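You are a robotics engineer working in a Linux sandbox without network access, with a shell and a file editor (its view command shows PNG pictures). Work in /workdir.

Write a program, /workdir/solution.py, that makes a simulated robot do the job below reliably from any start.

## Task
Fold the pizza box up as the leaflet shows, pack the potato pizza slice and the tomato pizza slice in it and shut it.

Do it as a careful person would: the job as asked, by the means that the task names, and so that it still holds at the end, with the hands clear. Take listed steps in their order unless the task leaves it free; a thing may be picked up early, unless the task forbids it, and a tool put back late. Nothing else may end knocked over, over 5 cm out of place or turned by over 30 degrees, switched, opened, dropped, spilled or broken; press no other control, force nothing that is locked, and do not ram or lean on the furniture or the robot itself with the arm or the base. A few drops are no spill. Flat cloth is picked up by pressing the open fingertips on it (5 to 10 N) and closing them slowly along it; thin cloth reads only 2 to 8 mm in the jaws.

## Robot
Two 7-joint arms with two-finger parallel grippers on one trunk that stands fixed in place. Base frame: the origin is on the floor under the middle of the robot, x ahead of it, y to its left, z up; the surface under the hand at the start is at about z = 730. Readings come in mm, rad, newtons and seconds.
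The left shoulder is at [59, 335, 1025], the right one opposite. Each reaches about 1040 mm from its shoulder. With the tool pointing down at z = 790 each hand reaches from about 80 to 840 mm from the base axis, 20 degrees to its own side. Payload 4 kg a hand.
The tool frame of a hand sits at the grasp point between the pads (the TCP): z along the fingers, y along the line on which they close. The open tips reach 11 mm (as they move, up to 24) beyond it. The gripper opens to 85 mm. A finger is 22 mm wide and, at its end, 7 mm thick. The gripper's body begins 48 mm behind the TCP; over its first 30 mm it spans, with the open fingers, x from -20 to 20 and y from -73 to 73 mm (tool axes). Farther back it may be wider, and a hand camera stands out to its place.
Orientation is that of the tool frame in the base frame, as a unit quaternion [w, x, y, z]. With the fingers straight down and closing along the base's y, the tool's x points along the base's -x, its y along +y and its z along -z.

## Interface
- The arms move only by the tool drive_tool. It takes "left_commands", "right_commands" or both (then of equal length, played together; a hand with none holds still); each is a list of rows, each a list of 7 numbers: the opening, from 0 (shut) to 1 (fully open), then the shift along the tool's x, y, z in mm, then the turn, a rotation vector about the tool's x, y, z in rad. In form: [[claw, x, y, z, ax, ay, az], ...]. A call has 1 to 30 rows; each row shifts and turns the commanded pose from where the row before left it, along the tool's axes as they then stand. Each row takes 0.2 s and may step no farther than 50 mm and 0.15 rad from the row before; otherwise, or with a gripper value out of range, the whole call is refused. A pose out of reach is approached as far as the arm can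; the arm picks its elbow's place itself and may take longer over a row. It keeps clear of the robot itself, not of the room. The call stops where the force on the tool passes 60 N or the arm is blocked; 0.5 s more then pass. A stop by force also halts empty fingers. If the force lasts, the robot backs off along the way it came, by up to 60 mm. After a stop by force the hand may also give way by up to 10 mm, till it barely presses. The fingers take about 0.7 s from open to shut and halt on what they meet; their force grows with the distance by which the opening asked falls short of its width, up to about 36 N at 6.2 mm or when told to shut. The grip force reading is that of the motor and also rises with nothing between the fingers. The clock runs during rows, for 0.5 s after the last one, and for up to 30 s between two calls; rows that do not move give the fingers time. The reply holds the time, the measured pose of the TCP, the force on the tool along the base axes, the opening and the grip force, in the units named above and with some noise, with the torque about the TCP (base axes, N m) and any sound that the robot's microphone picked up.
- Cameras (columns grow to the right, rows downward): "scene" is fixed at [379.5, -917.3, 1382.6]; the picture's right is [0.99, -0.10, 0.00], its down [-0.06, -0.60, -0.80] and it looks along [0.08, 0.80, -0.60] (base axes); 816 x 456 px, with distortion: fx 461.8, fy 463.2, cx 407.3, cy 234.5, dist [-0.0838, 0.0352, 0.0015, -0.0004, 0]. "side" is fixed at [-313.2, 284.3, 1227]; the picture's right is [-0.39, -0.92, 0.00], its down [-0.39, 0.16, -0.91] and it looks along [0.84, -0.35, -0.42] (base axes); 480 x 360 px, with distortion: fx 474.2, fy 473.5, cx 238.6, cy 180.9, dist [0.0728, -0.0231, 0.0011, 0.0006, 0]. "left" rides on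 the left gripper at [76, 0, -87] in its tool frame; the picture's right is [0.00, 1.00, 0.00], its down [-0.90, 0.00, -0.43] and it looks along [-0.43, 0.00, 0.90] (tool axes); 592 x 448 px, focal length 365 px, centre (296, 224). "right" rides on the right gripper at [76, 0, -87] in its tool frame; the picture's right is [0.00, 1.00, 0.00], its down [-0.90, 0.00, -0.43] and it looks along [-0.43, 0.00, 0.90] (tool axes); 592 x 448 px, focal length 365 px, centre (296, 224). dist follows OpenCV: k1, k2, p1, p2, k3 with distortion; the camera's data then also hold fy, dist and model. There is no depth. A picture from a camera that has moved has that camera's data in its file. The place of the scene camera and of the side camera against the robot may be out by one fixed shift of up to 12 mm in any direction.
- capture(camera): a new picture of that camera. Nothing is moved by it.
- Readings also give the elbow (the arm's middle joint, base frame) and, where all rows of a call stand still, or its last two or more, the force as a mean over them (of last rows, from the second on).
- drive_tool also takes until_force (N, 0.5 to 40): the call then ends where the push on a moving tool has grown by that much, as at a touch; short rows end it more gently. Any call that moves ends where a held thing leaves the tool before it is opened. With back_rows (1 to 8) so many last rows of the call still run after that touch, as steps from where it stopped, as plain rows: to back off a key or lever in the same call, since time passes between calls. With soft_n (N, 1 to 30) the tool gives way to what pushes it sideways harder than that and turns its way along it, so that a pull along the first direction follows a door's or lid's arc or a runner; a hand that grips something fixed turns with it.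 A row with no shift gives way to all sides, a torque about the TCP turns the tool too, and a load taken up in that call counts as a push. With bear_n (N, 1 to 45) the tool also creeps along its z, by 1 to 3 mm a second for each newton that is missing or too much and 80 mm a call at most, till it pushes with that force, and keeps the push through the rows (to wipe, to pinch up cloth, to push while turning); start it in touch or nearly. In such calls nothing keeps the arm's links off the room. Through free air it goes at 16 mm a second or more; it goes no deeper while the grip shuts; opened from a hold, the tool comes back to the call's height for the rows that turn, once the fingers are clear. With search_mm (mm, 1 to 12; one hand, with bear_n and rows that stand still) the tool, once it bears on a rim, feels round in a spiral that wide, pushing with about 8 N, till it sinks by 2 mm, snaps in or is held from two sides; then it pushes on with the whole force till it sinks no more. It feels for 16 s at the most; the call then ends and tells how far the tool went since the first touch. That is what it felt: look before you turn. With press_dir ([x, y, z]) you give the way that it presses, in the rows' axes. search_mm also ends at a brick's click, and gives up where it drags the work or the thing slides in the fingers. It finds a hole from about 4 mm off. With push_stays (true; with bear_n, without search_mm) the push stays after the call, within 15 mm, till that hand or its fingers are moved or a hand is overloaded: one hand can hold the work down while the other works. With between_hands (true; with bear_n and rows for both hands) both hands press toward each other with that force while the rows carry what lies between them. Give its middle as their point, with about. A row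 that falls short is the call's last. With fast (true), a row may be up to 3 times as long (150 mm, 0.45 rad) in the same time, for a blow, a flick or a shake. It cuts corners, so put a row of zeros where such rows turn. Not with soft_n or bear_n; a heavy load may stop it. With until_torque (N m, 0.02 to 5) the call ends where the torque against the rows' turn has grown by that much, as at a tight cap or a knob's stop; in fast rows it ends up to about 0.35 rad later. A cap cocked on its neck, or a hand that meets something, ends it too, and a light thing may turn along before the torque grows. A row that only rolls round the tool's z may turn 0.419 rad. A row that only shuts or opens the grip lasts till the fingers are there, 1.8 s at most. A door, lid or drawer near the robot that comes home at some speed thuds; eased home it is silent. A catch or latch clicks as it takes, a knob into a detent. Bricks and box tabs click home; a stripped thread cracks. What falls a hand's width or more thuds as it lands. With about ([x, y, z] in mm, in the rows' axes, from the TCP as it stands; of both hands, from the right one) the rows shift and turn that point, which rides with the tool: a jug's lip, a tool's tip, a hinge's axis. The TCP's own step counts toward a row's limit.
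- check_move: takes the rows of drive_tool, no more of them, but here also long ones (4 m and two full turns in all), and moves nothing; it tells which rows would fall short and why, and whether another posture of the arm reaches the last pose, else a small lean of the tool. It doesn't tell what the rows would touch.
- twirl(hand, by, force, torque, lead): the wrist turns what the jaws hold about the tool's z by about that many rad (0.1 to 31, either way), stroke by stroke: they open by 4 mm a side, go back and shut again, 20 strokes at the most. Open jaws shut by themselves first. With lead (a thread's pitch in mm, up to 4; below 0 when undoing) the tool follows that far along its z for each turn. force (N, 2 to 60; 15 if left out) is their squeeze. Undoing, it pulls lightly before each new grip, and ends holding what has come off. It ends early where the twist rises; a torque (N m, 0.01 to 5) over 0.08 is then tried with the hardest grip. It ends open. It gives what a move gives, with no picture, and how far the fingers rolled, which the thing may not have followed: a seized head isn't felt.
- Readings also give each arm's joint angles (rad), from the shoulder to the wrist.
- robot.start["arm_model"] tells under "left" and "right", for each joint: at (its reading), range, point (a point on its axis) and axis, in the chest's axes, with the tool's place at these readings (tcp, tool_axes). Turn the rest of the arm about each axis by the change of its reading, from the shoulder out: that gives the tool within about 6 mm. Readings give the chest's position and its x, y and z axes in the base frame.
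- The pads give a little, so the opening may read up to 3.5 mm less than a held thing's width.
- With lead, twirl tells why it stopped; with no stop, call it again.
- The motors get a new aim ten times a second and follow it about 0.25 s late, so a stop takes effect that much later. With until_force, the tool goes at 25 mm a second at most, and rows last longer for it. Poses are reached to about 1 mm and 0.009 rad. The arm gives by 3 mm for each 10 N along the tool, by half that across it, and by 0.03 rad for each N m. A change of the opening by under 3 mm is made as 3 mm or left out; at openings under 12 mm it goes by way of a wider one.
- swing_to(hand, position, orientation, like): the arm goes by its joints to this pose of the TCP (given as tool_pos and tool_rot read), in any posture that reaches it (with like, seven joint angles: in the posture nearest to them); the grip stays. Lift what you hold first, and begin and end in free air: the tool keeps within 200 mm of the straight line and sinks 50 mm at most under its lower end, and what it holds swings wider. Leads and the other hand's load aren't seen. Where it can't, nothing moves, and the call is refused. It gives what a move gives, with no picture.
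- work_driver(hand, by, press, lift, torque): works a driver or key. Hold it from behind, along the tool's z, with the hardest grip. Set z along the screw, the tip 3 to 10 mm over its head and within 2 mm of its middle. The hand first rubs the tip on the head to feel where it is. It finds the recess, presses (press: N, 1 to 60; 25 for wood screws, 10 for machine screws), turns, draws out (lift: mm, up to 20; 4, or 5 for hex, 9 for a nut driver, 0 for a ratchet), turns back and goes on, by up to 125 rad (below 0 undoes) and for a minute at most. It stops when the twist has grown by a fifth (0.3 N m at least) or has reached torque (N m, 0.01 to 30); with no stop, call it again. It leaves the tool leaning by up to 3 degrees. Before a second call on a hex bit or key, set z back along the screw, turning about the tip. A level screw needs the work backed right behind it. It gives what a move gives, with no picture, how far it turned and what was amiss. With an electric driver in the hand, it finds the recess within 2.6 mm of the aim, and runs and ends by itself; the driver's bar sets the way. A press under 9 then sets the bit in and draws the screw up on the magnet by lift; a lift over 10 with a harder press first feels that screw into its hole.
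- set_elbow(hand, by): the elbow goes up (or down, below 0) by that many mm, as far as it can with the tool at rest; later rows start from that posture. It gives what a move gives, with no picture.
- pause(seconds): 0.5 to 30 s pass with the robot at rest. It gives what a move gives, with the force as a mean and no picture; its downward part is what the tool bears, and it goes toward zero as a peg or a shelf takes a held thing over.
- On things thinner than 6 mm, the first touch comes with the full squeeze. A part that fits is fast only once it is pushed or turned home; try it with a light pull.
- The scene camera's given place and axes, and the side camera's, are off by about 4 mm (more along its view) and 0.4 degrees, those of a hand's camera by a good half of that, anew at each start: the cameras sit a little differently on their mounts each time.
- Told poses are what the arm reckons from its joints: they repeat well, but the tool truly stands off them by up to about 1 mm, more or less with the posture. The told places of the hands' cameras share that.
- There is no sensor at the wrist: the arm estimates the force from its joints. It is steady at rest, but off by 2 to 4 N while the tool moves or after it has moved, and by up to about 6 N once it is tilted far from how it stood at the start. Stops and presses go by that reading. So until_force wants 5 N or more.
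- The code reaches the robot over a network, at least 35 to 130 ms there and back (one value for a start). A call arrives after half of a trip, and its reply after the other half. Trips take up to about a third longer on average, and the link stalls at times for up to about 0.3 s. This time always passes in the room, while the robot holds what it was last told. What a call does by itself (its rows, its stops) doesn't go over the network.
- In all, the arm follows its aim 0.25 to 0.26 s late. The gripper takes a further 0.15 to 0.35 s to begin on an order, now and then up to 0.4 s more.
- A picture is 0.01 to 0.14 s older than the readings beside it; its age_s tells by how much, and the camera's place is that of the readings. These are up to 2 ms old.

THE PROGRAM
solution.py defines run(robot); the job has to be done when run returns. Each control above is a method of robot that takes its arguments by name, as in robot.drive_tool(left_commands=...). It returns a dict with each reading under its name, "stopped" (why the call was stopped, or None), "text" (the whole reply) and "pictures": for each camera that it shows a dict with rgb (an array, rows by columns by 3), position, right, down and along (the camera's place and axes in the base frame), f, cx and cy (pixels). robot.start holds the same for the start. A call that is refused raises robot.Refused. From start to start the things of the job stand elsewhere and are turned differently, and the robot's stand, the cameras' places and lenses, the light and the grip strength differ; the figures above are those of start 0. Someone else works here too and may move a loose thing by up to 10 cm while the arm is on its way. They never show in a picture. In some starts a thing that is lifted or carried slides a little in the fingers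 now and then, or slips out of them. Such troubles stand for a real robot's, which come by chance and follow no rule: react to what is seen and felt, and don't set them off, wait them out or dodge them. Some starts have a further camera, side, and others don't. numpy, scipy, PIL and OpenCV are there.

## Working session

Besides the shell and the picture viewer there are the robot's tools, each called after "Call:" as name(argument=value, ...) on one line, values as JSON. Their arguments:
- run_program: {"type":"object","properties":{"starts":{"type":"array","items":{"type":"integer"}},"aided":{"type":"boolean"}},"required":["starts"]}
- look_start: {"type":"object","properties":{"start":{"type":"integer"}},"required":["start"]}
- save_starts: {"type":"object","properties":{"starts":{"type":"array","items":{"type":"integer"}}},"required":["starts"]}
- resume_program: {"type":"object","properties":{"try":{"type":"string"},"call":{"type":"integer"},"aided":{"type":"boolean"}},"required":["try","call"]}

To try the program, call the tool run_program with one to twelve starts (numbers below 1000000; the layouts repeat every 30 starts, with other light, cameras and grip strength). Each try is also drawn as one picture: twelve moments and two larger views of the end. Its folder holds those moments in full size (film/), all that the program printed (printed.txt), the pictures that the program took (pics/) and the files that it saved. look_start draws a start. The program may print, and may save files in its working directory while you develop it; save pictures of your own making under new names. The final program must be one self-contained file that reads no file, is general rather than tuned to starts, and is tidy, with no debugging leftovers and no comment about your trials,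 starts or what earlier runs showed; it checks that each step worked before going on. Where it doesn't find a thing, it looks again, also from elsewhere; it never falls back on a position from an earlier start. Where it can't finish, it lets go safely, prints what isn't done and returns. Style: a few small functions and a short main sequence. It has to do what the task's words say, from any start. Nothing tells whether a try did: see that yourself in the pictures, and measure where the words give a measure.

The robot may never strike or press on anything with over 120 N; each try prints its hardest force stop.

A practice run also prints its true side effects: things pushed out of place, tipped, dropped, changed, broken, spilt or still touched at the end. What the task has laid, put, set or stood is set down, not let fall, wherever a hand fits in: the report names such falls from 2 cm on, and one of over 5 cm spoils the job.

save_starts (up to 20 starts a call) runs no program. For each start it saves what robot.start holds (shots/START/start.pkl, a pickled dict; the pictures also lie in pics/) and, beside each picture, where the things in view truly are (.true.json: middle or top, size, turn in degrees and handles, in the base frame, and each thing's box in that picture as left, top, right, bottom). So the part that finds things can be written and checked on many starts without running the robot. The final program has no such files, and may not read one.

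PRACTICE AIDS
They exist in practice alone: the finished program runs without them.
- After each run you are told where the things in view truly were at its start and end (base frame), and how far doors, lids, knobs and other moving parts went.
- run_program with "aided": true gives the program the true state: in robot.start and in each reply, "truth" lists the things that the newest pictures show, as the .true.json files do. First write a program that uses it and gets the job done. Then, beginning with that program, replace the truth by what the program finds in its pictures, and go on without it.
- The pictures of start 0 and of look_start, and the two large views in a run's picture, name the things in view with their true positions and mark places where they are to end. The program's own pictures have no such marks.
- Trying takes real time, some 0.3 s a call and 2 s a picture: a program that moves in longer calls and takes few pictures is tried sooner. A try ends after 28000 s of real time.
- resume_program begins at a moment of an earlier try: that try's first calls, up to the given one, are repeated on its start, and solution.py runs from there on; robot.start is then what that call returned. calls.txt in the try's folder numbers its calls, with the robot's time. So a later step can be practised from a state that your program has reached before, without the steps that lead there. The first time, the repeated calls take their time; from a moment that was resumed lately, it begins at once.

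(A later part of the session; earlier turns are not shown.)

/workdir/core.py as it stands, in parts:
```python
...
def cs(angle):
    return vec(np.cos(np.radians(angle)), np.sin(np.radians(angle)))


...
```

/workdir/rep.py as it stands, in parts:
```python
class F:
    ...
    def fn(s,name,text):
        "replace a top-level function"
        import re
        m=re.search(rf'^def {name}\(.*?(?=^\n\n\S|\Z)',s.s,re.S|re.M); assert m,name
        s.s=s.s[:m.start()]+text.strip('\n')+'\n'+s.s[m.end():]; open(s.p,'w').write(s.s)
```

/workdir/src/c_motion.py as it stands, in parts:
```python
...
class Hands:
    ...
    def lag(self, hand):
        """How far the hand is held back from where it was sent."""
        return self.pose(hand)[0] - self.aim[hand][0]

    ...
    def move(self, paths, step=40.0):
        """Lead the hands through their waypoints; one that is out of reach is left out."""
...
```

```bash
cd /workdir; cat src/b_vision.py src/c2_look.py
```

```text
# ---------------------------------------------------------------- vision

def edge_samples(spacing=7.0):
    """Points along all panels' edges: panel number, flat point and flat direction of the edge."""
    rows = []
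    for number, panel in enumerate(PANELS.values()):
        outline = np.array(panel[3], float)
        for a, b in zip(outline, np.roll(outline, -1, axis=0)):
            length = np.linalg.norm(b - a)
            count = int(length // spacing)
            for t in (np.arange(count) + 0.5) / max(count, 1):
                rows.append((number, *(a + t * (b - a)), *((b - a) / length)))
    rows = np.array(rows)
    return rows[:, 0].astype(int), rows[:, 1:3], rows[:, 3:]


EDGE_PANEL, EDGE_POINT, EDGE_ALONG = edge_samples()


def edge_points(box):
    """The edge samples in the base frame, with their edges' directions and panels' normals."""
    placed = box.placements()
    shift = np.array([placed[name][0] for name in PANELS])[EDGE_PANEL]
    axes = np.array([placed[name][1] for name in PANELS])[EDGE_PANEL]
    return (shift + np.einsum("nij,nj->ni", axes[:, :, :2], EDGE_POINT),
            np.einsum("nij,nj->ni", axes[:, :, :2], EDGE_ALONG), axes[:, :, 2])


def sample(image, pixels):
    pixels = pixels.astype(np.float32)
    return cv2.remap(image, pixels[..., 0], pixels[..., 1], cv2.INTER_LINEAR)


class View:
    """A picture from a hand's camera, its pixels sorted into table and card by their colour."""

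    def __init__(self, picture, mount, opening):
        self.mount = mount
        self.position = np.array(picture["position"], float)
        self.axes = np.column_stack([picture[key] for key in ("right", "down", "along")])
        self.focal, self.centre = picture["f"], vec(picture["cx"], picture["cy"]) - 0.5
        rgb = cv2.GaussianBlur(picture["rgb"].astype(np.float32), (0, 0), 0.8) + 1
        rows, columns = np.indices(rgb.shape[:2])
        beside = np.maximum(0, np.abs(columns - self.centre[0]) - 42 - 1.6 * opening)
        self.clear = rows < self.centre[1] + 0.085 * self.focal + 0.6 * beside
        lit = self.clear & (rgb.max(axis=2) > 35)
        red, blue = np.log(rgb[..., 0] / rgb[..., 1]), np.log(rgb[..., 2] / rgb[..., 1])
        green = lit & (red < -0.04) & (blue < -0.08)
        self.red = (red - (np.median(red[green]) if green.any() else -0.14)) / 0.335
        self.blue = blue - (np.median(blue[green]) if green.any() else -0.23)
        self.bright = rgb[..., 1]
        self.table = (lit & (self.red < 0.28) & (np.abs(self.blue) < 0.13)).astype(np.float32)
        self.card = (lit & (self.red > 0.7) & (self.red < 1.9)).astype(np.float32)

    def camera(self, mount=None):
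        mount = self.mount if mount is None else mount
        return self.position + self.axes @ mount[:3], self.axes @ turn(mount[3:], 1)

    def project(self, points, mount=None):
        position, axes = self.camera(mount)
        local = (points - position) @ axes
        return self.centre + self.focal * local[..., :2] / np.maximum(local[..., 2:], 5)

    def silhouette(self, box):
        mask = np.zeros(self.clear.shape, np.uint8)
        for outline in box.outlines().values():
            cv2.fillPoly(mask, [np.round(self.project(outline) * 8).astype(np.int32)], 1, shift=3)
        return mask

    def overlap(self, box):
        """Card pixels less table pixels under the box's silhouette."""
        return float(np.sum((self.card - self.table)[self.silhouette(box) > 0]))

    def find_edges(self, box, reach):
        """For the silhouette's samples: numbers, outward normals and where card meets table."""
        points, along, normal = edge_points(box)
        pixels = self.project(points)
        out = (self.project(points + along) - pixels) @ [[0, 1], [-1, 0]]
        out /= np.linalg.norm(out, axis=1, keepdims=True) + 1e-9
        mask = self.silhouette(box).astype(np.float32)
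        steps = vec(-5, -2.5, 2.5, 5)[:, None, None]
        covered = sample(mask, pixels + steps * out) > 0.2
        before, after = covered[:2].any(axis=0), covered[2:].any(axis=0)
        out[after] *= -1
        index = np.flatnonzero(before != after)
        if not len(index):
            return index, out[index], pixels[index]
        pixels, out = pixels[index], out[index]
        skin = np.abs(np.sum((self.project(points + normal * CARD / 2)[index] - pixels) * out, 1))
        pixels = pixels + skin[:, None] * out
        offsets = np.arange(-reach - 3, reach + 4.0)
        line = pixels[:, None] + offsets[:, None] * out[:, None]
        red, card, table = (sample(image, line) for image in (self.red, self.card, self.table))
        inner, outer = red[:, 3:-4], red[:, 4:-3]
        crossing = (inner >= 0.5) & (outer < 0.5) & (card[:, 1:-6] > 0.5) & (table[:, 6:-1] > 0.5)
        place = offsets[3:-4] + (inner - 0.5) / np.maximum(inner - outer, 1e-6)
        place = np.where(crossing, place, np.inf)
        place = place[np.arange(len(index)), np.abs(place).argmin(axis=1)]
        found = np.isfinite(place)
        place = (place - skin)[found]
        return index[found], out[found], pixels[found] + place[:, None] * out[found]


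def fit_box(box, views, spread, reaches=(20, 12, 8, 5, 3, 3), calibrate=False):
    """Fit the named parts of the box's state to its silhouettes in the views.

    spread tells for each of them how far off it may be. With calibrate, the cameras' mounts
    are fitted too. Returns the box and the number of edge samples that agree with it.
    """
    keys = list(spread)
    mounts = list({id(view.mount): view.mount for view in views}.values()) if calibrate else []
    scale = vec(*spread.values(), *[2.3, 2.3, 2.3, 0.25, 0.25, 0.25] * len(mounts))
    prior = vec(*[box[key] for key in keys], *[0] * 6 * len(mounts))
    values = np.concatenate([prior[:len(keys)], *mounts])

    def unpack(values):
        fitted = values[len(keys):].reshape(-1, 6)
        return box.changed(dict(zip(keys, values))), {id(m): f for m, f in zip(mounts, fitted)}

    def misses(values):
        trial, fitted = unpack(values)
        points = edge_points(trial)[0]
        return np.concatenate([
            np.sum((view.project(points[index], fitted.get(id(view.mount))) - edge) * out, axis=1)
            for view, (index, out, edge) in zip(views, edges)])

    for reach in reaches:
        edges = [view.find_edges(unpack(values)[0], reach) for view in views]
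        miss = misses(values)
        slope = np.column_stack([(misses(values + 0.01 * step) - miss) / 0.01
                                 for step in np.diag(scale)])
        change = np.zeros(len(values))
        for _ in range(6):
            weight = 0.3 / (1 + ((miss + slope @ change) / (0.25 * reach)) ** 2)
            change = -np.linalg.solve(slope.T * weight @ slope + np.eye(len(values)),
                                      slope.T * weight @ miss + (values - prior) / scale)
        values = values + change * scale
        for mount in mounts:
            mount[:] = unpack(values)[1][id(mount)]
    return unpack(values)[0], int(np.sum(np.abs(misses(values)) < 1.5))


CELL = 4.0
MAP_CORNER = vec(100, -900)
MAP_SIZE = (250, 400)


def map_cells(points):
    """Base-frame points as (column, row) of the table's map."""
    return ((points[..., :2] - MAP_CORNER) / CELL)[..., ::-1]


def table_map(views):
    """The table from above: where any view shows bare table, and where the views show card."""
    rows, columns = np.indices(MAP_SIZE) * CELL
    points = np.dstack([rows + MAP_CORNER[0], columns + MAP_CORNER[1], np.full(MAP_SIZE, TABLE)])
    table, card, seen = np.zeros((3, *MAP_SIZE), np.float32)
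    for view in views:
        pixels = view.project(points)
        table += sample(view.table, pixels) > 0.9
        card += sample(view.card, pixels)
        seen += sample(view.clear.astype(np.float32), pixels)
    bare = cv2.morphologyEx((table > 0).astype(np.uint8), cv2.MORPH_OPEN, np.ones((2, 2)))
    return bare, card / np.maximum(seen, 1) * (1 - bare)


def footprint(box, margin=0.0):
    """The cells of the table's map that the low parts of the box cover."""
    mask = np.zeros(MAP_SIZE, np.uint8)
    for outline in box.outlines().values():
        if outline[:, 2].max() < TABLE + 70:
            cv2.fillPoly(mask, [np.round(map_cells(outline) * 8).astype(np.int32)], 1, shift=3)
    return cv2.distanceTransform(1 - mask, cv2.DIST_L2, 3) * CELL <= margin


def find_box(box, views):
    """Search the whole table for the box, folded as far as it is known to be."""
    bare, card = table_map(views)
    half = 100
    middle = MAP_CORNER + half * CELL
    best = (0.0, box)
    for yaw in range(0, 360, 4):
        trial = box.moved(*middle, yaw)
        inside, near = (footprint(trial, margin)[:2 * half + 1, :2 * half + 1].astype(np.float32)
                        for margin in (0, 24))
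        score = (cv2.filter2D(card - 2.0 * bare, -1, inside / inside.sum())
                 + cv2.filter2D(bare.astype(np.float32), -1, (near - inside) / (near - inside).sum()))
        row, column = np.unravel_index(score.argmax(), MAP_SIZE)
        if score.max() > best[0]:
            best = (score.max(), box.moved(*(MAP_CORNER + CELL * vec(row, column)), yaw))
    return fit_box(best[1], views, {"x": 10, "y": 10, "yaw": 5})


# ---------------------------------------------------------------- looking and making room

POSTURE = {L: [-0.1, 0.3, -0.6, 1.45, 0.2, 1.45, 2.6], R: [-0.55, 0.4, -1.1, 1.5, 0.35, 1.45, 2.6]}
SHOULDER = {L: vec(59, 335, 1025), R: vec(59, -335, 1025)}


def survey(hands, box):
    """Look over the table all round from high up; the box and a map of the table's free room."""
    table = Box(470, -90, 180)
    for hand in END:
        position, axes, _ = hands.aim[hand]
        hands.travel({hand: [(vec(*position[:2], max(position[2], 1060)), axes, 0)]})
    for spread in (260, 180, 330):
        views = []
        for hand in END:
            position = table.at((0, END[hand] * spread, 326), upright(0))[0]
            hands.note(hands.robot.swing_to(hand=hand, position=position.tolist(),
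                                            orientation=[0, 0, 1, 0], like=POSTURE[hand]))
            hands.sync(hand)
        for azimuth in (0, 90, 180, 270):
            hands.travel({hand: [table.at((0, END[hand] * spread, 326), upright(-END[hand] * azimuth))]
                          for hand in END})
            views += [hands.look(hand) for hand in END]
        found, support = find_box(box, views)
        if support > 150:
            return found, table_map(views)[0] | footprint(found, 10)
    raise Trouble("the box is nowhere to be seen")


def go_to_view(hands, box):
    """Take both hands up over the box's two ends, their wrists unwound."""
    lid_up = box["back"] + box["lid"] > 15 and box["lid"] < 60
    paths = {}
    for hand, tip in (L, (0, -110, 200)), (R, (0, 200, 370) if lid_up else (0, 130, 200)):
        wound = hands.reading[hand + "_joint angles"][6]
        position, axes, width = hands.aim[hand]
        paths[hand] = [(position + up * Z, axes, width) for up in (15, 25, 60) if position[2] < TABLE + 60]
        paths[hand] += [box.at(tip, upright(90 * END[hand] * (1 + quarter)))
                        for quarter in (2, 1, 0) if quarter == 0 or wound > 1.4 * quarter - 1.1]
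    hands.travel(paths)


def inspect(hands, box, guesses=({},)):
    """Look at the box and fit its place and folds, starting from the guess that fits best."""
    go_to_view(hands, box.changed(guesses[0]))
    views = [hands.look(hand) for hand in END]
    box = max((box.changed(guess) for guess in guesses),
              key=lambda trial: sum(view.overlap(trial) for view in views))
    folds = {name: 6 for name in PANELS if box[name] or name in guesses[0]}
    box, support = fit_box(box, views, {"x": 6, "y": 6, "yaw": 3, **folds})
    if support < 40:
        box = survey(hands, box)[0]
    return box


def calibrate(hands, box):
    """Fit the cameras' mounts to views of the flat blank from three sides."""
    views = []
    for quarter in (2, 1, 0):
        hands.travel({hand: [box.at((0, y, 190), upright(90 * END[hand] * (1 + part)))
                             for part in ((1, 2) if quarter == 2 else (quarter,))]
                      for hand, y in ((L, -140), (R, 170))})
        views += [hands.look(hand) for hand in END]
    return fit_box(box, views, {"x": 10, "y": 10, "yaw": 5}, calibrate=True)[0]


# For each stage: the wrists' outermost places, and the room (x, y, radius) that the hands need.
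TRAY_STAGE = ([(L, (50, -25, 340)), (L, (-80, -120, 340)), (L, (0, -110, 530)),
               (R, (70, 183, 345)), (R, (80, 120, 340)), (R, (-213, -30, 336))],
              [(0, -215, 55), (147, -25, 22), (-147, 25, 30), (-125, 126, 30), (-125, -126, 30)])
LID_STAGE = ([(L, (-37, -58, 330)), (L, (0, -110, 530)), (R, (237, 390, 390)),
              (R, (-265, 425, 420)), (R, (0, 590, 300))],
             [(0, -100, 40), (0, 370, 25), (-124, 250, 40)])


def placed_points(places, points):
    """Box points for many places (x, y, yaw) of the box at once, as base-frame (x, y)."""
    cosine, sine = cs(places[:, 2:])
    x, y = np.array(points, float).T[:2]
    return np.dstack([places[:, :1] + cosine * x - sine * y, places[:, 1:2] + sine * x + cosine * y])


def plan_place(box, free, stage):
    """The best place for this stage that the box can be slid to in a straight line."""
    wrists, rooms = stage
    passable = free.copy()
    passable[:np.argmax(free.sum(axis=1) > 120) + 2] = 1  # the box may overhang the near edge
    rim = edge_points(box.moved(0, 0, 0))[0][::3]

    def clearance(places, points, cells=free):
        room = cv2.distanceTransform(cells, cv2.DIST_L2, 5) * CELL
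        return sample(room, map_cells(placed_points(places, points)))

    now = box.place()
    places = np.vstack([now, np.mgrid[360:521:10, -340:-19:10, 150:211:5].reshape(3, -1).T])
    places[:, 2] = now[2] + wrap(places[:, 2] - now[2])
    cost = np.maximum(0, 18 - clearance(places, rim).min(axis=1)) ** 2 * 4
    cost += np.sum(np.maximum(0, np.array(rooms)[:, 2] - clearance(places, rooms)) ** 2, axis=1) * 4
    for hand, wrist in wrists:
        flat = np.linalg.norm(placed_points(places, [wrist])[:, 0] - SHOULDER[hand][:2], axis=1)
        reach = np.hypot(flat, TABLE + wrist[2] - SHOULDER[hand][2])
        cost += np.maximum(0, np.maximum(280 - reach, reach - 690)) ** 2
    cost += 0.3 * wrap(places[:, 2] - 180) ** 2
    cost[1:] += 150 + 0.5 * np.linalg.norm((places[1:] - now) * (1, 1, 4), axis=1)
    least = min(clearance(places[:1], rim, passable).min(), 10) - 2
    return next(place for place in places[np.argsort(cost)]
                if clearance(np.linspace(now, place, 12), rim, passable).min() >= least)


def slide(hands, box, place):
    """Press on floor and lid and slide the box over the table."""
    def fingers(box, up):
        return {L: box.at((0, -25, up + 4), leant(L, 20)), R: box.at((-45, 200, up), leant(R))}

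    def paths(stages):
        return {hand: [fingers(*stage)[hand] for stage in stages] for hand in END}

    target = box.moved(*place)
    hands.travel(paths([(box, 110), (box, 7)]))
    hands.move(paths([(box, -5)]), 4)
    count = int(np.linalg.norm((place - box.place()) * (1, 1, 4)) / 10) + 2
    hands.move(paths([(box.moved(*on), -5) for on in np.linspace(box.place(), place, count)]), 15)
    hands.travel(paths([(target, 2), (target, 8), (target, 90)]))
    return target


def make_room(hands, box, free, stage):
    for _ in range(3):
        place = plan_place(box, free, stage)
        if np.allclose(place, box.place()):
            break
        box = inspect(hands, slide(hands, box, place))
    return box
```

```bash
cd /workdir; cat build dev.py x1.py lg rep.py; ./lg 043_start11 200 | head -70
```

```text
#!/bin/bash
cd /workdir; cat src/a_base.py src/b_vision.py src/c_motion.py src/c2_look.py src/d_steps.py $(ls src/e_*.py 2>/dev/null) src/f_main.py > core.py
if [ "$1" = final ]; then cp core.py solution.py; else cat core.py dev.py $1 > solution.py; fi
python3 -c "import ast;ast.parse(open('solution.py').read())"; python3 -m pyflakes core.py 2>/dev/null; wc -l core.py


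# ================================================================ dev wrapper
import pickle as _pk, sys as _sys, time as _tm, glob as _gl, traceback as _tb
_LOG=open('log.txt','w'); _T={}; _ANG={}; _S={'box':None,'pics':[],'t0':_tm.time(),'saved':{},'free':None}
def _say(*a): print(*a,file=_LOG,flush=True)
_SH={'left side':('side',-1),'right side':('side',1),'left front ear':('ear',-1,-1),'right front ear':('ear',1,-1),'left back ear':('ear',-1,1),'right back ear':('ear',1,1),'front wall':'front','wall top':'top','inner wall':'inner','back wall':'back','lid':'lid','left lid wing':('wing',-1),'right lid wing':('wing',1),'lid flap':'flap'}
def _nm(k): return k if isinstance(k,str) else k[0][0]+''.join('+' if v>0 else '-' for v in k[1:])
def _upd(r):
    for t in r.get('truth') or []: _T[t['name']]=t
def _tbox():
    if 'pizza box' not in _T: return None
    t=_T['pizza box']; return Box(*t['centre'][:2],t['yaw']%360).changed({v:_T['pizza box '+k]['now'] for k,v in _SH.items() if 'pizza box '+k in _T})
_f=lambda v: ','.join(f'{x:.0f}' for x in v)
def _state():
    t=_tbox(); b=_S['box']
    if t is None or b is None: return ''
    o=_f(b.frame()[1].T[:2]@(t.frame()[0]-b.frame()[0]))+f",{wrap(t['yaw']-b['yaw']):.0f}"+(f" tilt{_T['pizza box']['tilt']}" if _T['pizza box']['tilt'] else '')
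    for k in _SH.values():
        if abs(t[k]-_ANG.get(k,0))>1.9: o+=f" {_nm(k)}={t[k]:.0f}"; _ANG[k]=t[k]
    return o
class _Robot:
    def __init__(s,r): s._r=r; s.start=r.start; s.Refused=r.Refused; _upd(r.start); s.n=0
    def __getattr__(s,name):
        def call(**kw):
            r=getattr(s._r,name)(**kw); _upd(r); s.n+=1
            extra=[l for l in r['text'].split('\n') if not l.startswith(('clock','left_','right_','chest','left joints','right joints','stops so far'))]
            if name=='capture':
                P=r['pictures'][kw['camera']]; H=_S['hands']; h=kw['camera']
                _S['pics'].append(dict({k:v for k,v in P.items() if k!='rgb'},png=cv2.imencode('.png',P['rgb'][...,::-1])[1],hand=h,width=H.width(h) if h in END else 0,mount=H.mount[h].copy() if h in END else None,truth=dict(_T),box=_S['box'].state if _S['box'] else None,clock=H.reading['clock'],by=_sys._getframe(2).f_code.co_name,tool=H.pose(h) if h in END else None))
            elif extra: _say('   !',*[e.split('; the commanded')[0].replace('out of reach, approached as far as the arm can','OOR').replace('(1 is at the shoulder)','') for e in extra])
            return r
        return call
_move=Hands.move
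def _logged(s,paths,step=40.0,**kw):
    fr=_sys._getframe(1)
    if fr.f_code.co_name=='travel': fr=fr.f_back
    try: return _move(s,paths,step,**kw)
    finally:
        b=_S['box'] or Box(0,0,0); c,B=b.frame(); o=f"[{s.reading['clock']:.0f}] {fr.f_code.co_name[:9]}:{fr.f_lineno-fr.f_code.co_firstlineno}"
        for h in paths:
            p,A=s.pose(h); o+=f" {h[0].upper()}({_f(B.T@(p+A[:,2]*tip_reach(s.width(h))-c))})"
            e=B.T@s.lag(h)
            if np.linalg.norm(e)>2.2: o+=f" e({_f(e)}) F({_f(B.T@vec(*s.reading[h+'_contact_force']))})"
            if s.width(h)>0.5: o+=f" w{s.width(h):.1f}"
        _say(o,'|',_state())
Hands.move=_logged
_init=Hands.__init__
def _init2(s,robot): _init(s,robot); _S['hands']=s
Hands.__init__=_init2
_fit=fit_box
def fit_box(*a,**k):
    r=_fit(*a,**k); _S['support']=r[1]; return r
def _wrap(name):
    f=globals()[name]
    def g(*a,**k):
        r=f(*a,**k); b=r[0] if isinstance(r,tuple) else r; _S['box']=b; t=_tbox(); H=_S['hands']
        if name=='survey': _S['free']=r[1]
        _say(f"== {name} call {H.robot.n} pic {len(_S['pics'])} real {_tm.time()-_S['t0']:.0f} at {_f(b.place())} sup {_S['support']} err {_state()} ::",*[f"{_nm(q)}={b[q]:.0f}"+(f"/{t[q]:.0f}" if t else '') for q in PANELS if abs(b[q])>3 or (t and abs(t[q])>3)])
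        _S['saved'][H.reading['clock'],H.robot.n]=dict(key=_key(H.reading),box=b.state,mount={h:m.copy() for h,m in H.mount.items()},free=_S['free'],opening={h:H.aim[h][2] for h in END})
        _pk.dump(_S['saved'],open('state.pkl','wb'))
        return r
    globals()[name]=g
def _key(r): return vec(r['clock']/4,*r['left_tool_pos'],*r['right_tool_pos'])
for _n in ('survey','inspect','calibrate'): _wrap(_n)
_run=run
def run(robot):
    robot=_Robot(robot)
    try:
        if robot.start['clock']>0.01:
            k=_key(robot.start)
            for f in sorted(_gl.glob('/workdir/runs/*/state.pkl'))[::-1]:
                d=min(_pk.load(open(f,'rb')).values(),key=lambda d:np.abs(d['key']-k).max() if isinstance(d,dict) else 1e9)
                if isinstance(d,dict) and np.abs(d['key']-k).max()<1.5: break
            else: raise SystemExit('NO STATE')
            H=Hands(robot); H.mount=d['mount']; b=Box(0,0,0).changed(d['box']); _S['box']=b; _S['free']=d['free']; _say('resumed',f)
            for h in END: H.aim[h]=(*H.aim[h][:2],d['opening'][h])
            resume(H,b,d['free'])
        else: _run(robot)
    except Exception: _say(_tb.format_exc()); raise
    finally:
        _pk.dump(_S['pics'],open('views.pkl','wb'))
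        if _tbox(): _say('END',' '.join(f"{_nm(k)}={_tbox()[k]:.0f}" for k in _SH.values()))
def _run(robot):
    hands=Hands(robot)
    box, free = survey(hands, Box(0, 0, 0))
    box = calibrate(hands, make_room(hands, box, free, TRAY_STAGE))
    for sx in (1,-1):
        hand = L if sx > 0 else R
        anchor(hands, box, OTHER[hand], -25 * END[hand], 35, 32)
        f = edge_finger(box, (sx * 86.5, 25 * END[hand]), sx * X, leant(hand))
        hands.travel({hand: [f(60, 110), f(60, 60)]}); hands.look(hand)
        nm='pizza box '+('right side' if sx>0 else 'left side')
        for tag,z0,pre,zs,lift in (('base',-1.5,8.3,[],(2.5,4.6,8)),('light',-0.3,8.3,[],(2.5,4.6,8)),('unload',-1.5,8.3,[-1,-.5,0,.3,.3],(2.5,4.6,8)),('unl12',-1.5,12,[-1,-.5,0,.3,.3],(2.5,4.6,8)),
               ('fast',-1.5,8.3,[-1,-.5,0,.3,.3],(8,)),('slow',-1.5,8.3,[-1,-.5,0,.3,.3],(1,2,3,4,5,6,7,8)),('pre5',-1.5,5,[-1,-.5,0,.3,.3],(2.5,4.6,8)),('b12',-1.5,12,[],(2.5,4.6,8)),('unl15',-1.5,15,[-1,-.5,0,.3,.3],(2.5,4.6,8))):
            hands.travel({hand:[f(60,10),f(60,4)]})
            o=[]
            def st():
                p,A=hands.pose(hand); c,B=box.frame(); t=B.T@(p+A[:,2]*tip_reach(0)-c); F=B.T@hands.force(hand); a=_T[nm]['now']
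                o.append(f"u{sx*t[0]-93:.1f} z{t[2]:.1f} F{sx*F[0]:.0f},{F[2]:.0f} h{50*np.sin(np.radians(a)):.1f}")
            _move(hands,{hand:[f(58,min(z0,-1))]*3+[f(50-pre,z0)]},4.5); st()
            if zs: _move(hands,{hand:[f(50-pre,z) for z in zs]},12); st()
            _move(hands,{hand:[f(50-pre-z*z/100,z) for z in lift]},12); st()
            _move(hands,{hand:[f(50-pre-.64,8)]*5},12); st()
            _say('X',hand,tag,*[a+' |' for a in o])
        box=inspect(hands,box)
#!/bin/bash
d=$(ls -dt /workdir/runs/${1:-}* | head -1); cut -c1-${2:-200} $d/log.txt | grep -v '  snap' | sed 's/ |  box=/ |/; s/out of reach, approached as far as the arm can/OOR/; s/(1 is at the shoulder)//'
class F:
    def __init__(s,n): s.p=f'/workdir/src/{n}.py'; s.s=open(s.p).read()
    def __call__(s,a,b):
        assert s.s.count(a)==1,(s.s.count(a),a); s.s=s.s.replace(a,b); open(s.p,'w').write(s.s)
    def fn(s,name,text):
        "replace a top-level function"
        import re
        m=re.search(rf'^def {name}\(.*?(?=^\n\n\S|\Z)',s.s,re.S|re.M); assert m,name
        s.s=s.s[:m.start()]+text.strip('\n')+'\n'+s.s[m.end():]; open(s.p,'w').write(s.s)
[1] survey:5 L(453,381,307) | 
[3] survey:5 R(374,-43,306) | 
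[24] survey:14 L(469,170,325) R(470,-350,326) | 
[27] survey:14 L(471,169,327) R(471,-350,326) | 
[30] survey:14 L(470,170,326) R(470,-350,326) | 
[34] survey:14 L(470,170,325) R(469,-350,326) | 
== survey call 16 pic 8 real 85 at 508,11,139 sup 453 err 1,4,-0 ::
[39] slide:9 L(-0,-24,11) R(-44,200,7) | 1,4,-0
[40] slide:10 L(-0,-24,6) e(-0,1,7) F(5,3,13) R(-44,199,3) e(1,-1,8) F(2,2,17) | 1,4,-0
[45] slide:12 L(13,45,6) e(-4,-5,7) F(-2,-5,11) R(-149,204,3) e(2,-2,8) F(6,3,15) | -6,54,24
[46] slide:13 L(18,51,94) R(-152,205,91) | -5,56,25
[48] go_to_vie:10 L(66,-20,200) R(-73,176,200) | -5,56,25
== inspect call 23 pic 10 real 132 at 477,-31,163 sup 102 err 1,4,1 ::
[50] slide:9 L(0,-25,10) R(-46,200,6) | 1,4,1
[51] slide:10 L(0,-25,6) e(0,-0,7) F(5,-1,15) R(-45,200,3) e(0,0,8) F(1,2,17) | -0,3,1
[53] slide:12 L(12,-14,6) e(-6,-3,7) F(-4,-2,10) R(-68,201,3) e(3,-0,8) F(9,2,17) | 3,11,7
[55] slide:13 L(18,-11,94) R(-70,202,90) | 4,12,7
[56] go_to_vie:10 L(36,-94,200) R(-13,140,201) | 4,12,7
== inspect call 30 pic 12 real 159 at 471,-38,170 sup 123 err 0,3,0 ::
[62] calibrate:4 L(-1,-140,190) R(-0,171,189) | 0,3,0
[66] calibrate:4 L(-1,-140,190) R(0,170,191) | 0,3,0
[69] calibrate:4 L(-0,-140,190) R(-0,170,191) | 0,3,0
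== calibrate call 39 pic 18 real 191 at 471,-39,170 sup 361 err 0,2,0 ::
[72] anchor:5 R(0,24,13) | 0,2,0
[73] anchor:6 R(0,25,9) e(0,-0,9) F(2,2,20) | 0,2,0
[74] anchor:9 R(1,25,9) e(1,-0,15) F(4,4,33) | 0,2,0
[76] _run:8 L(154,-25,60) | 0,2,0
[78] _run:12 L(153,-25,4) | 0,2,0
X left base u48.5 z0.4 F14,9 h0.1 | u46.0 z5.5 F9,-3 h5.2 | u45.8 z5.6 F9,-3 h5.3 |
[84] _run:12 L(153,-25,4) | -2,1,0
X left light u46.5 z0.4 F10,5 h0.5 | u45.5 z5.8 F9,-3 h6.3 | u45.2 z5.8 F9,-2 h6.3 |
[90] _run:12 L(153,-25,4) | -3,1,0
X left unload u46.0 z0.2 F8,6 h0.4 | u45.8 z0.3 F8,2 h0.4 | u45.4 z6.0 F6,-3 h5.8 | u45.4 z6.0 F6,-3 h5.8 |
[98] _run:12 L(153,-24,4) | -3,1,-1
X left unl12 u45.3 z0.2 F13,5 h0.4 | u44.8 z0.3 F13,1 h0.5 | u43.6 z5.7 F10,-3 h5.9 | u43.3 z5.7 F10,-4 h5.9 |
[106] _run:12 L(153,-26,4) | -4,0,-1
X left fast u44.6 z0.1 F8,7 h0.4 | u44.4 z0.2 F7,2 h0.5 | u43.5 z6.2 F5,-2 h5.7 | u43.5 z6.5 F5,-2 h5.7 |
[113] _run:12 L(152,-24,4) | -5,0,-1
X left slow u44.4 z-0.0 F7,7 h0.5 | u44.1 z0.1 F6,3 h0.5 | u40.3 z7.9 F1,0 h0.6 | u41.2 z8.1 F1,1 h0.6 |
[122] _run:12 L(154,-25,4) | -5,0,-1
X left pre5 u45.6 z0.3 F4,6 h0.6 | u44.6 z0.3 F2,1 h0.6 | u43.9 z8.4 F1,-1 h0.6 | u44.2 z8.0 F0,-1 h0.6 |
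[129] _run:12 L(152,-25,4) | -5,0,-1
X left b12 u43.9 z0.1 F10,7 h0.5 | u43.2 z4.8 F8,-2 h5.3 | u43.1 z5.0 F8,-2 h5.4 |
[135] _run:12 L(154,-26,4) | -5,0,-1
X left unl15 u43.3 z0.2 F15,9 h0.5 | u42.9 z0.3 F13,4 h0.5 | u41.4 z5.3 F11,-2 h5.7 | u41.1 z5.3 F10,-2 h5.7 |
[145] go_to_vie:10 L(-0,-111,200) R(1,130,201) | -5,2,-2
== inspect call 89 pic 21 real 428 at 476,-40,168 sup 157 err 1,3,0 ::
[147] anchor:5 L(-0,-25,13) | 1,3,0
[148] anchor:6 L(1,-25,9) e(1,0,9) F(6,-1,18) | 1,3,0
[150] anchor:9 L(0,-24,9) e(0,0,15) F(8,-4,29) | 1,3,0
[152] _run:8 R(-152,25,59) | -0,2,0
[153] _run:12 R(-152,25,3) | -0,2,0
X right base u48.4 z0.3 F9,-0 h0.2 | u47.4 z7.9 F9,-3 h7.6 | u47.4 z8.2 F9,-3 h7.8 |
[159] _run:12 R(-153,25,4) | 1,3,0
X right light u48.2 z1.0 F10,-1 h0.6 | u47.4 z7.9 F12,-3 h7.5 | u47.4 z7.9 F11,-2 h7.5 |
[165] _run:12 R(-153,25,4) | 1,3,0
X right unload u48.0 z0.6 F10,-1 h0.1 | u48.1 z1.2 F10,-2 h0.8 | u47.2 z7.8 F9,-3 h7.6 | u47.1 z8.0 F9,-3 h7.7 |
[173] _run:12 R(-154,25,4) | 1,3,0
X right unl12 u46.8 z0.6 F13,-1 h0.2 | u46.5 z1.8 F14,-1 h1.3 | u45.4 z9.2 F13,-3 h8.9 | u45.3 z9.2 F13,-2 h8.9 |
[181] _run:12 R(-153,25,5) | 2,4,-1
X right fast u46.9 z0.4 F9,1 h0.2 | u46.7 z0.8 F9,-1 h0.5 | u46.0 z7.5 F9,-3 h7.1 | u46.1 z7.5 F9,-4 h7.1 |
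[188] _run:12 R(-153,25,3) | 2,4,-1
X right slow u46.9 z0.7 F9,-1 h0.2 | u46.6 z2.0 F10,-2 h1.6 | u46.1 z7.7 F8,-3 h7.4 | u46.0 z7.8 F8,-3 h7.5 |
[197] _run:12 R(-153,25,5) | 2,4,-1
X right pre5 u47.4 z0.4 F4,3 h0.2 | u47.4 z0.4 F4,1 h0.2 | u45.9 z7.9 F1,-1 h0.3 | u46.0 z7.9 F1,-1 h0.3 |
[206] _run:12 R(-155,25,3) | 2,4,-1
X right b12 u45.9 z0.6 F13,0 h0.2 | u44.7 z8.9 F12,-3 h8.6 | u44.6 z8.9 F12,-3 h8.6 |
[212] _run:12 R(-153,25,4) | 3,4,-1
X right unl15 u44.9 z0.6 F14,-1 h0.1 | u44.7 z1.9 F14,-2 h1.1 | u43.6 z9.1 F15,-3 h8.6 | u43.5 z9.1 F15,-3 h8.6 |
[221] go_to_vie:10 L(0,-110,201) R(-1,130,200) | 4,4,-2 s-=10
```

```bash
cd /workdir; ls runs | grep 042; for s in 11 12 14; do echo "--- $s"; ./lg 042_start$s 170 | grep -E 'pry|lift_wall|anchor|==' | head -24; done
```

```text
042_start11
042_start12
042_start14
--- 11
== survey call 16 pic 8 real 57 at 508,11,139 sup 494 err 1,4,-0 ::
== calibrate call 25 pic 14 real 84 at 507,11,139 sup 331 err 0,3,-0 ::
[53] anchor:3 R(-0,25,12) | 0,3,-0
[55] anchor:4 R(1,25,9) e(1,-1,19) F(2,9,35) | 0,3,-0
[60] pry:5 L(142,-25,0) e(7,-0,2) F(13,1,9) | 0,3,-0
[62] pry:12 L(117,-25,32) | -1,2,-0
[64] lift_wall:3 L(155,-25,22) | -1,2,-0
== inspect call 36 pic 16 real 128 at 506,6,139 sup 149 err 0,3,-1 ::
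[76] anchor:3 R(-0,24,13) | 0,3,-1
[78] anchor:4 R(-0,26,9) e(-0,-1,18) F(0,6,39) | 0,3,-1
[83] pry:5 L(142,-25,0) e(7,-0,2) F(15,1,10) | 0,3,-1
[85] pry:12 L(117,-25,34) | -0,2,-1
[87] lift_wall:3 L(155,-24,22) | -0,2,-1
== inspect call 47 pic 18 real 172 at 503,1,138 sup 149 err 0,3,-0 ::
[100] anchor:3 R(-1,24,11) | 0,3,-0
[101] anchor:4 R(-1,24,9) e(-0,-2,19) F(-0,6,36) | 0,3,-0
[106] pry:5 L(142,-26,0) e(7,-1,2) F(14,1,10) | 0,3,-0
[109] pry:12 L(117,-26,33) | -1,1,-0
[110] lift_wall:3 L(155,-26,23) | -1,1,-0
== inspect call 58 pic 20 real 219 at 500,-5,138 sup 149 err 1,2,0 ::
[125] anchor:3 R(1,26,13) | 1,2,0
[127] anchor:4 R(0,25,9) e(0,-1,19) F(1,10,36) | 1,2,0
[131] pry:5 L(142,-26,0) e(7,-1,2) F(14,1,9) | 1,2,0
[134] pry:12 L(117,-25,34) | -1,2,-1
--- 12
== survey call 16 pic 8 real 34 at 425,-171,174 sup 447 err 0,-1,-0 ::
== inspect call 23 pic 10 real 60 at 433,-212,178 sup 111 err -0,0,-0 ::
== calibrate call 32 pic 16 real 81 at 434,-212,178 sup 433 err 1,1,-0 ::
[44] anchor:3 R(2,25,12) | 1,1,-0
[46] anchor:4 R(2,25,9) e(2,-1,19) F(8,3,48) | 1,1,-0
[50] pry:5 L(142,-25,-0) e(7,0,1) F(13,-1,8) | 1,1,-0
[53] pry:12 L(119,-25,33) | -0,1,-0 s+=2
[54] lift_wall:3 L(157,-25,22) | -0,1,-0
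== inspect call 43 pic 18 real 122 at 434,-214,178 sup 185 err 0,1,0 ::
[66] anchor:3 R(1,25,12) | 0,1,0
[68] anchor:4 R(1,25,9) e(1,-1,19) F(6,2,49) | 0,1,0
[72] pry:5 L(142,-25,-0) e(7,0,1) F(13,-3,5) | 0,1,0
[75] pry:12 L(125,-25,34) e(7,0,1) F(11,-2,3) | -1,1,0 s+=48
[76] lift_wall:3 L(155,-25,23) | -1,1,0 s+=20
== inspect call 54 pic 20 real 163 at 434,-219,178 sup 168 err 0,0,0 :: s+=74/73
[87] anchor:3 L(-0,-25,13) | 0,0,0
[88] anchor:4 L(-1,-25,9) e(-1,2,19) F(6,-9,33) | -1,1,0
[93] pry:5 R(-142,26,1) e(-7,0,2) F(-11,0,3) | -1,1,0
[95] pry:12 R(-126,26,36) e(-7,1,3) F(-10,2,4) | 0,2,-1 s-=45
[97] lift_wall:3 R(-155,26,20) | 0,2,-1 s-=18
== inspect call 65 pic 22 real 206 at 435,-216,177 sup 152 err 1,1,-0 :: s+=73/73 s-=73/72
[108] anchor:3 L(1,-31,12) | 1,1,-0
[109] anchor:4 L(0,-30,8) e(0,2,16) F(6,-7,29) | -0,1,-0
== inspect call 76 pic 24 real 263 at 436,-215,178 sup 157 err 0,0,0 :: s+=67/67 e++=86/88 s-=67/66 e-+=86/87
--- 14
== survey call 16 pic 8 real 54 at 450,-340,168 sup 276 err -0,4,0 ::
== inspect call 23 pic 10 real 82 at 434,-315,173 sup 106 err 2,-0,-1 ::
== inspect call 30 pic 12 real 99 at 433,-296,177 sup 111 err 2,-1,-1 ::
== calibrate call 39 pic 18 real 119 at 432,-294,176 sup 418 err 1,1,-0 ::
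[69] anchor:3 R(2,26,12) e(2,1,-0) F(-0,-0,1) | 1,1,-0
[71] anchor:4 R(1,26,9) e(1,-0,19) F(6,1,48) | 1,1,-0
[75] pry:5 L(142,-24,1) e(7,1,2) F(11,-1,10) | 1,1,-0
[78] pry:12 L(118,-25,32) | 0,1,-0
[80] lift_wall:3 L(156,-26,21) | 0,1,-0
== inspect call 50 pic 20 real 161 at 433,-298,176 sup 173 err 1,1,-0 ::
[90] anchor:3 R(1,25,12) | 1,1,-0
[92] anchor:4 R(1,25,9) e(1,-1,19) F(5,2,48) | 1,1,-0
[96] pry:5 L(142,-24,1) e(7,1,2) F(8,-2,8) | 1,1,-0
[98] pry:12 L(118,-26,33) | 1,1,-0
[100] lift_wall:3 L(156,-26,22) | 1,1,-0
== inspect call 61 pic 22 real 203 at 433,-303,176 sup 146 err 1,1,-0 :: s+=73/73
[110] anchor:3 L(1,-26,13) | 1,1,-0
[112] anchor:4 L(-0,-24,9) e(-0,3,19) F(7,-8,27) | 0,2,-0
[116] pry:5 R(-142,25,1) e(-7,0,2) F(-11,1,0) | 0,2,-0
[119] pry:12 R(-118,24,33) | 1,3,-0 s-=9
[120] lift_wall:3 R(-155,25,21) | 1,3,-0
== inspect call 72 pic 24 real 248 at 434,-301,176 sup 143 err 1,1,-1 :: s+=73/73 s-=73/72
[132] anchor:3 L(0,-30,12) | 1,1,-1
[133] anchor:4 L(-0,-29,9) e(-0,3,17) F(6,-7,23) | 1,2,-1
```

```bash
cd /workdir; python3 - <<'E'
from rep import F
d=F('d_steps')
d.fn('pry','''
def pry(hands, hand, finger, length, preload, angles):
    """Press a finger on a flat panel's edge and lift the edge by friction.

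    Returns the finger's waypoints, set right by where it felt the edge.
    """
    hands.move({hand: [finger(length + 8, -1.5)] * 3 + [finger(length - preload, -1)]}, 4.5)
    outward = finger(1, 0)[0] - finger(0, 0)[0]
    shift = np.clip(hands.lag(hand) @ outward - preload, -3, 3)

    def felt(out, up):
        return finger(out + shift, up)

    hands.move({hand: [felt(*((length - preload * (1 - angle / 120)) * cs(angle) + (0, 1)))
                       for angle in angles]}, 12)
    return felt
''')
d("finger = pry(hands, hand, finger, length, 8.3, (2, 5, 10, 15, 20, 26, 32, 38, 44, 50))","finger = pry(hands, hand, finger, length, 11.5, (3, 8, 14, 20, 26, 32, 38, 44, 50))")
E
./build; nproc
```

```text
939 core.py
2
```

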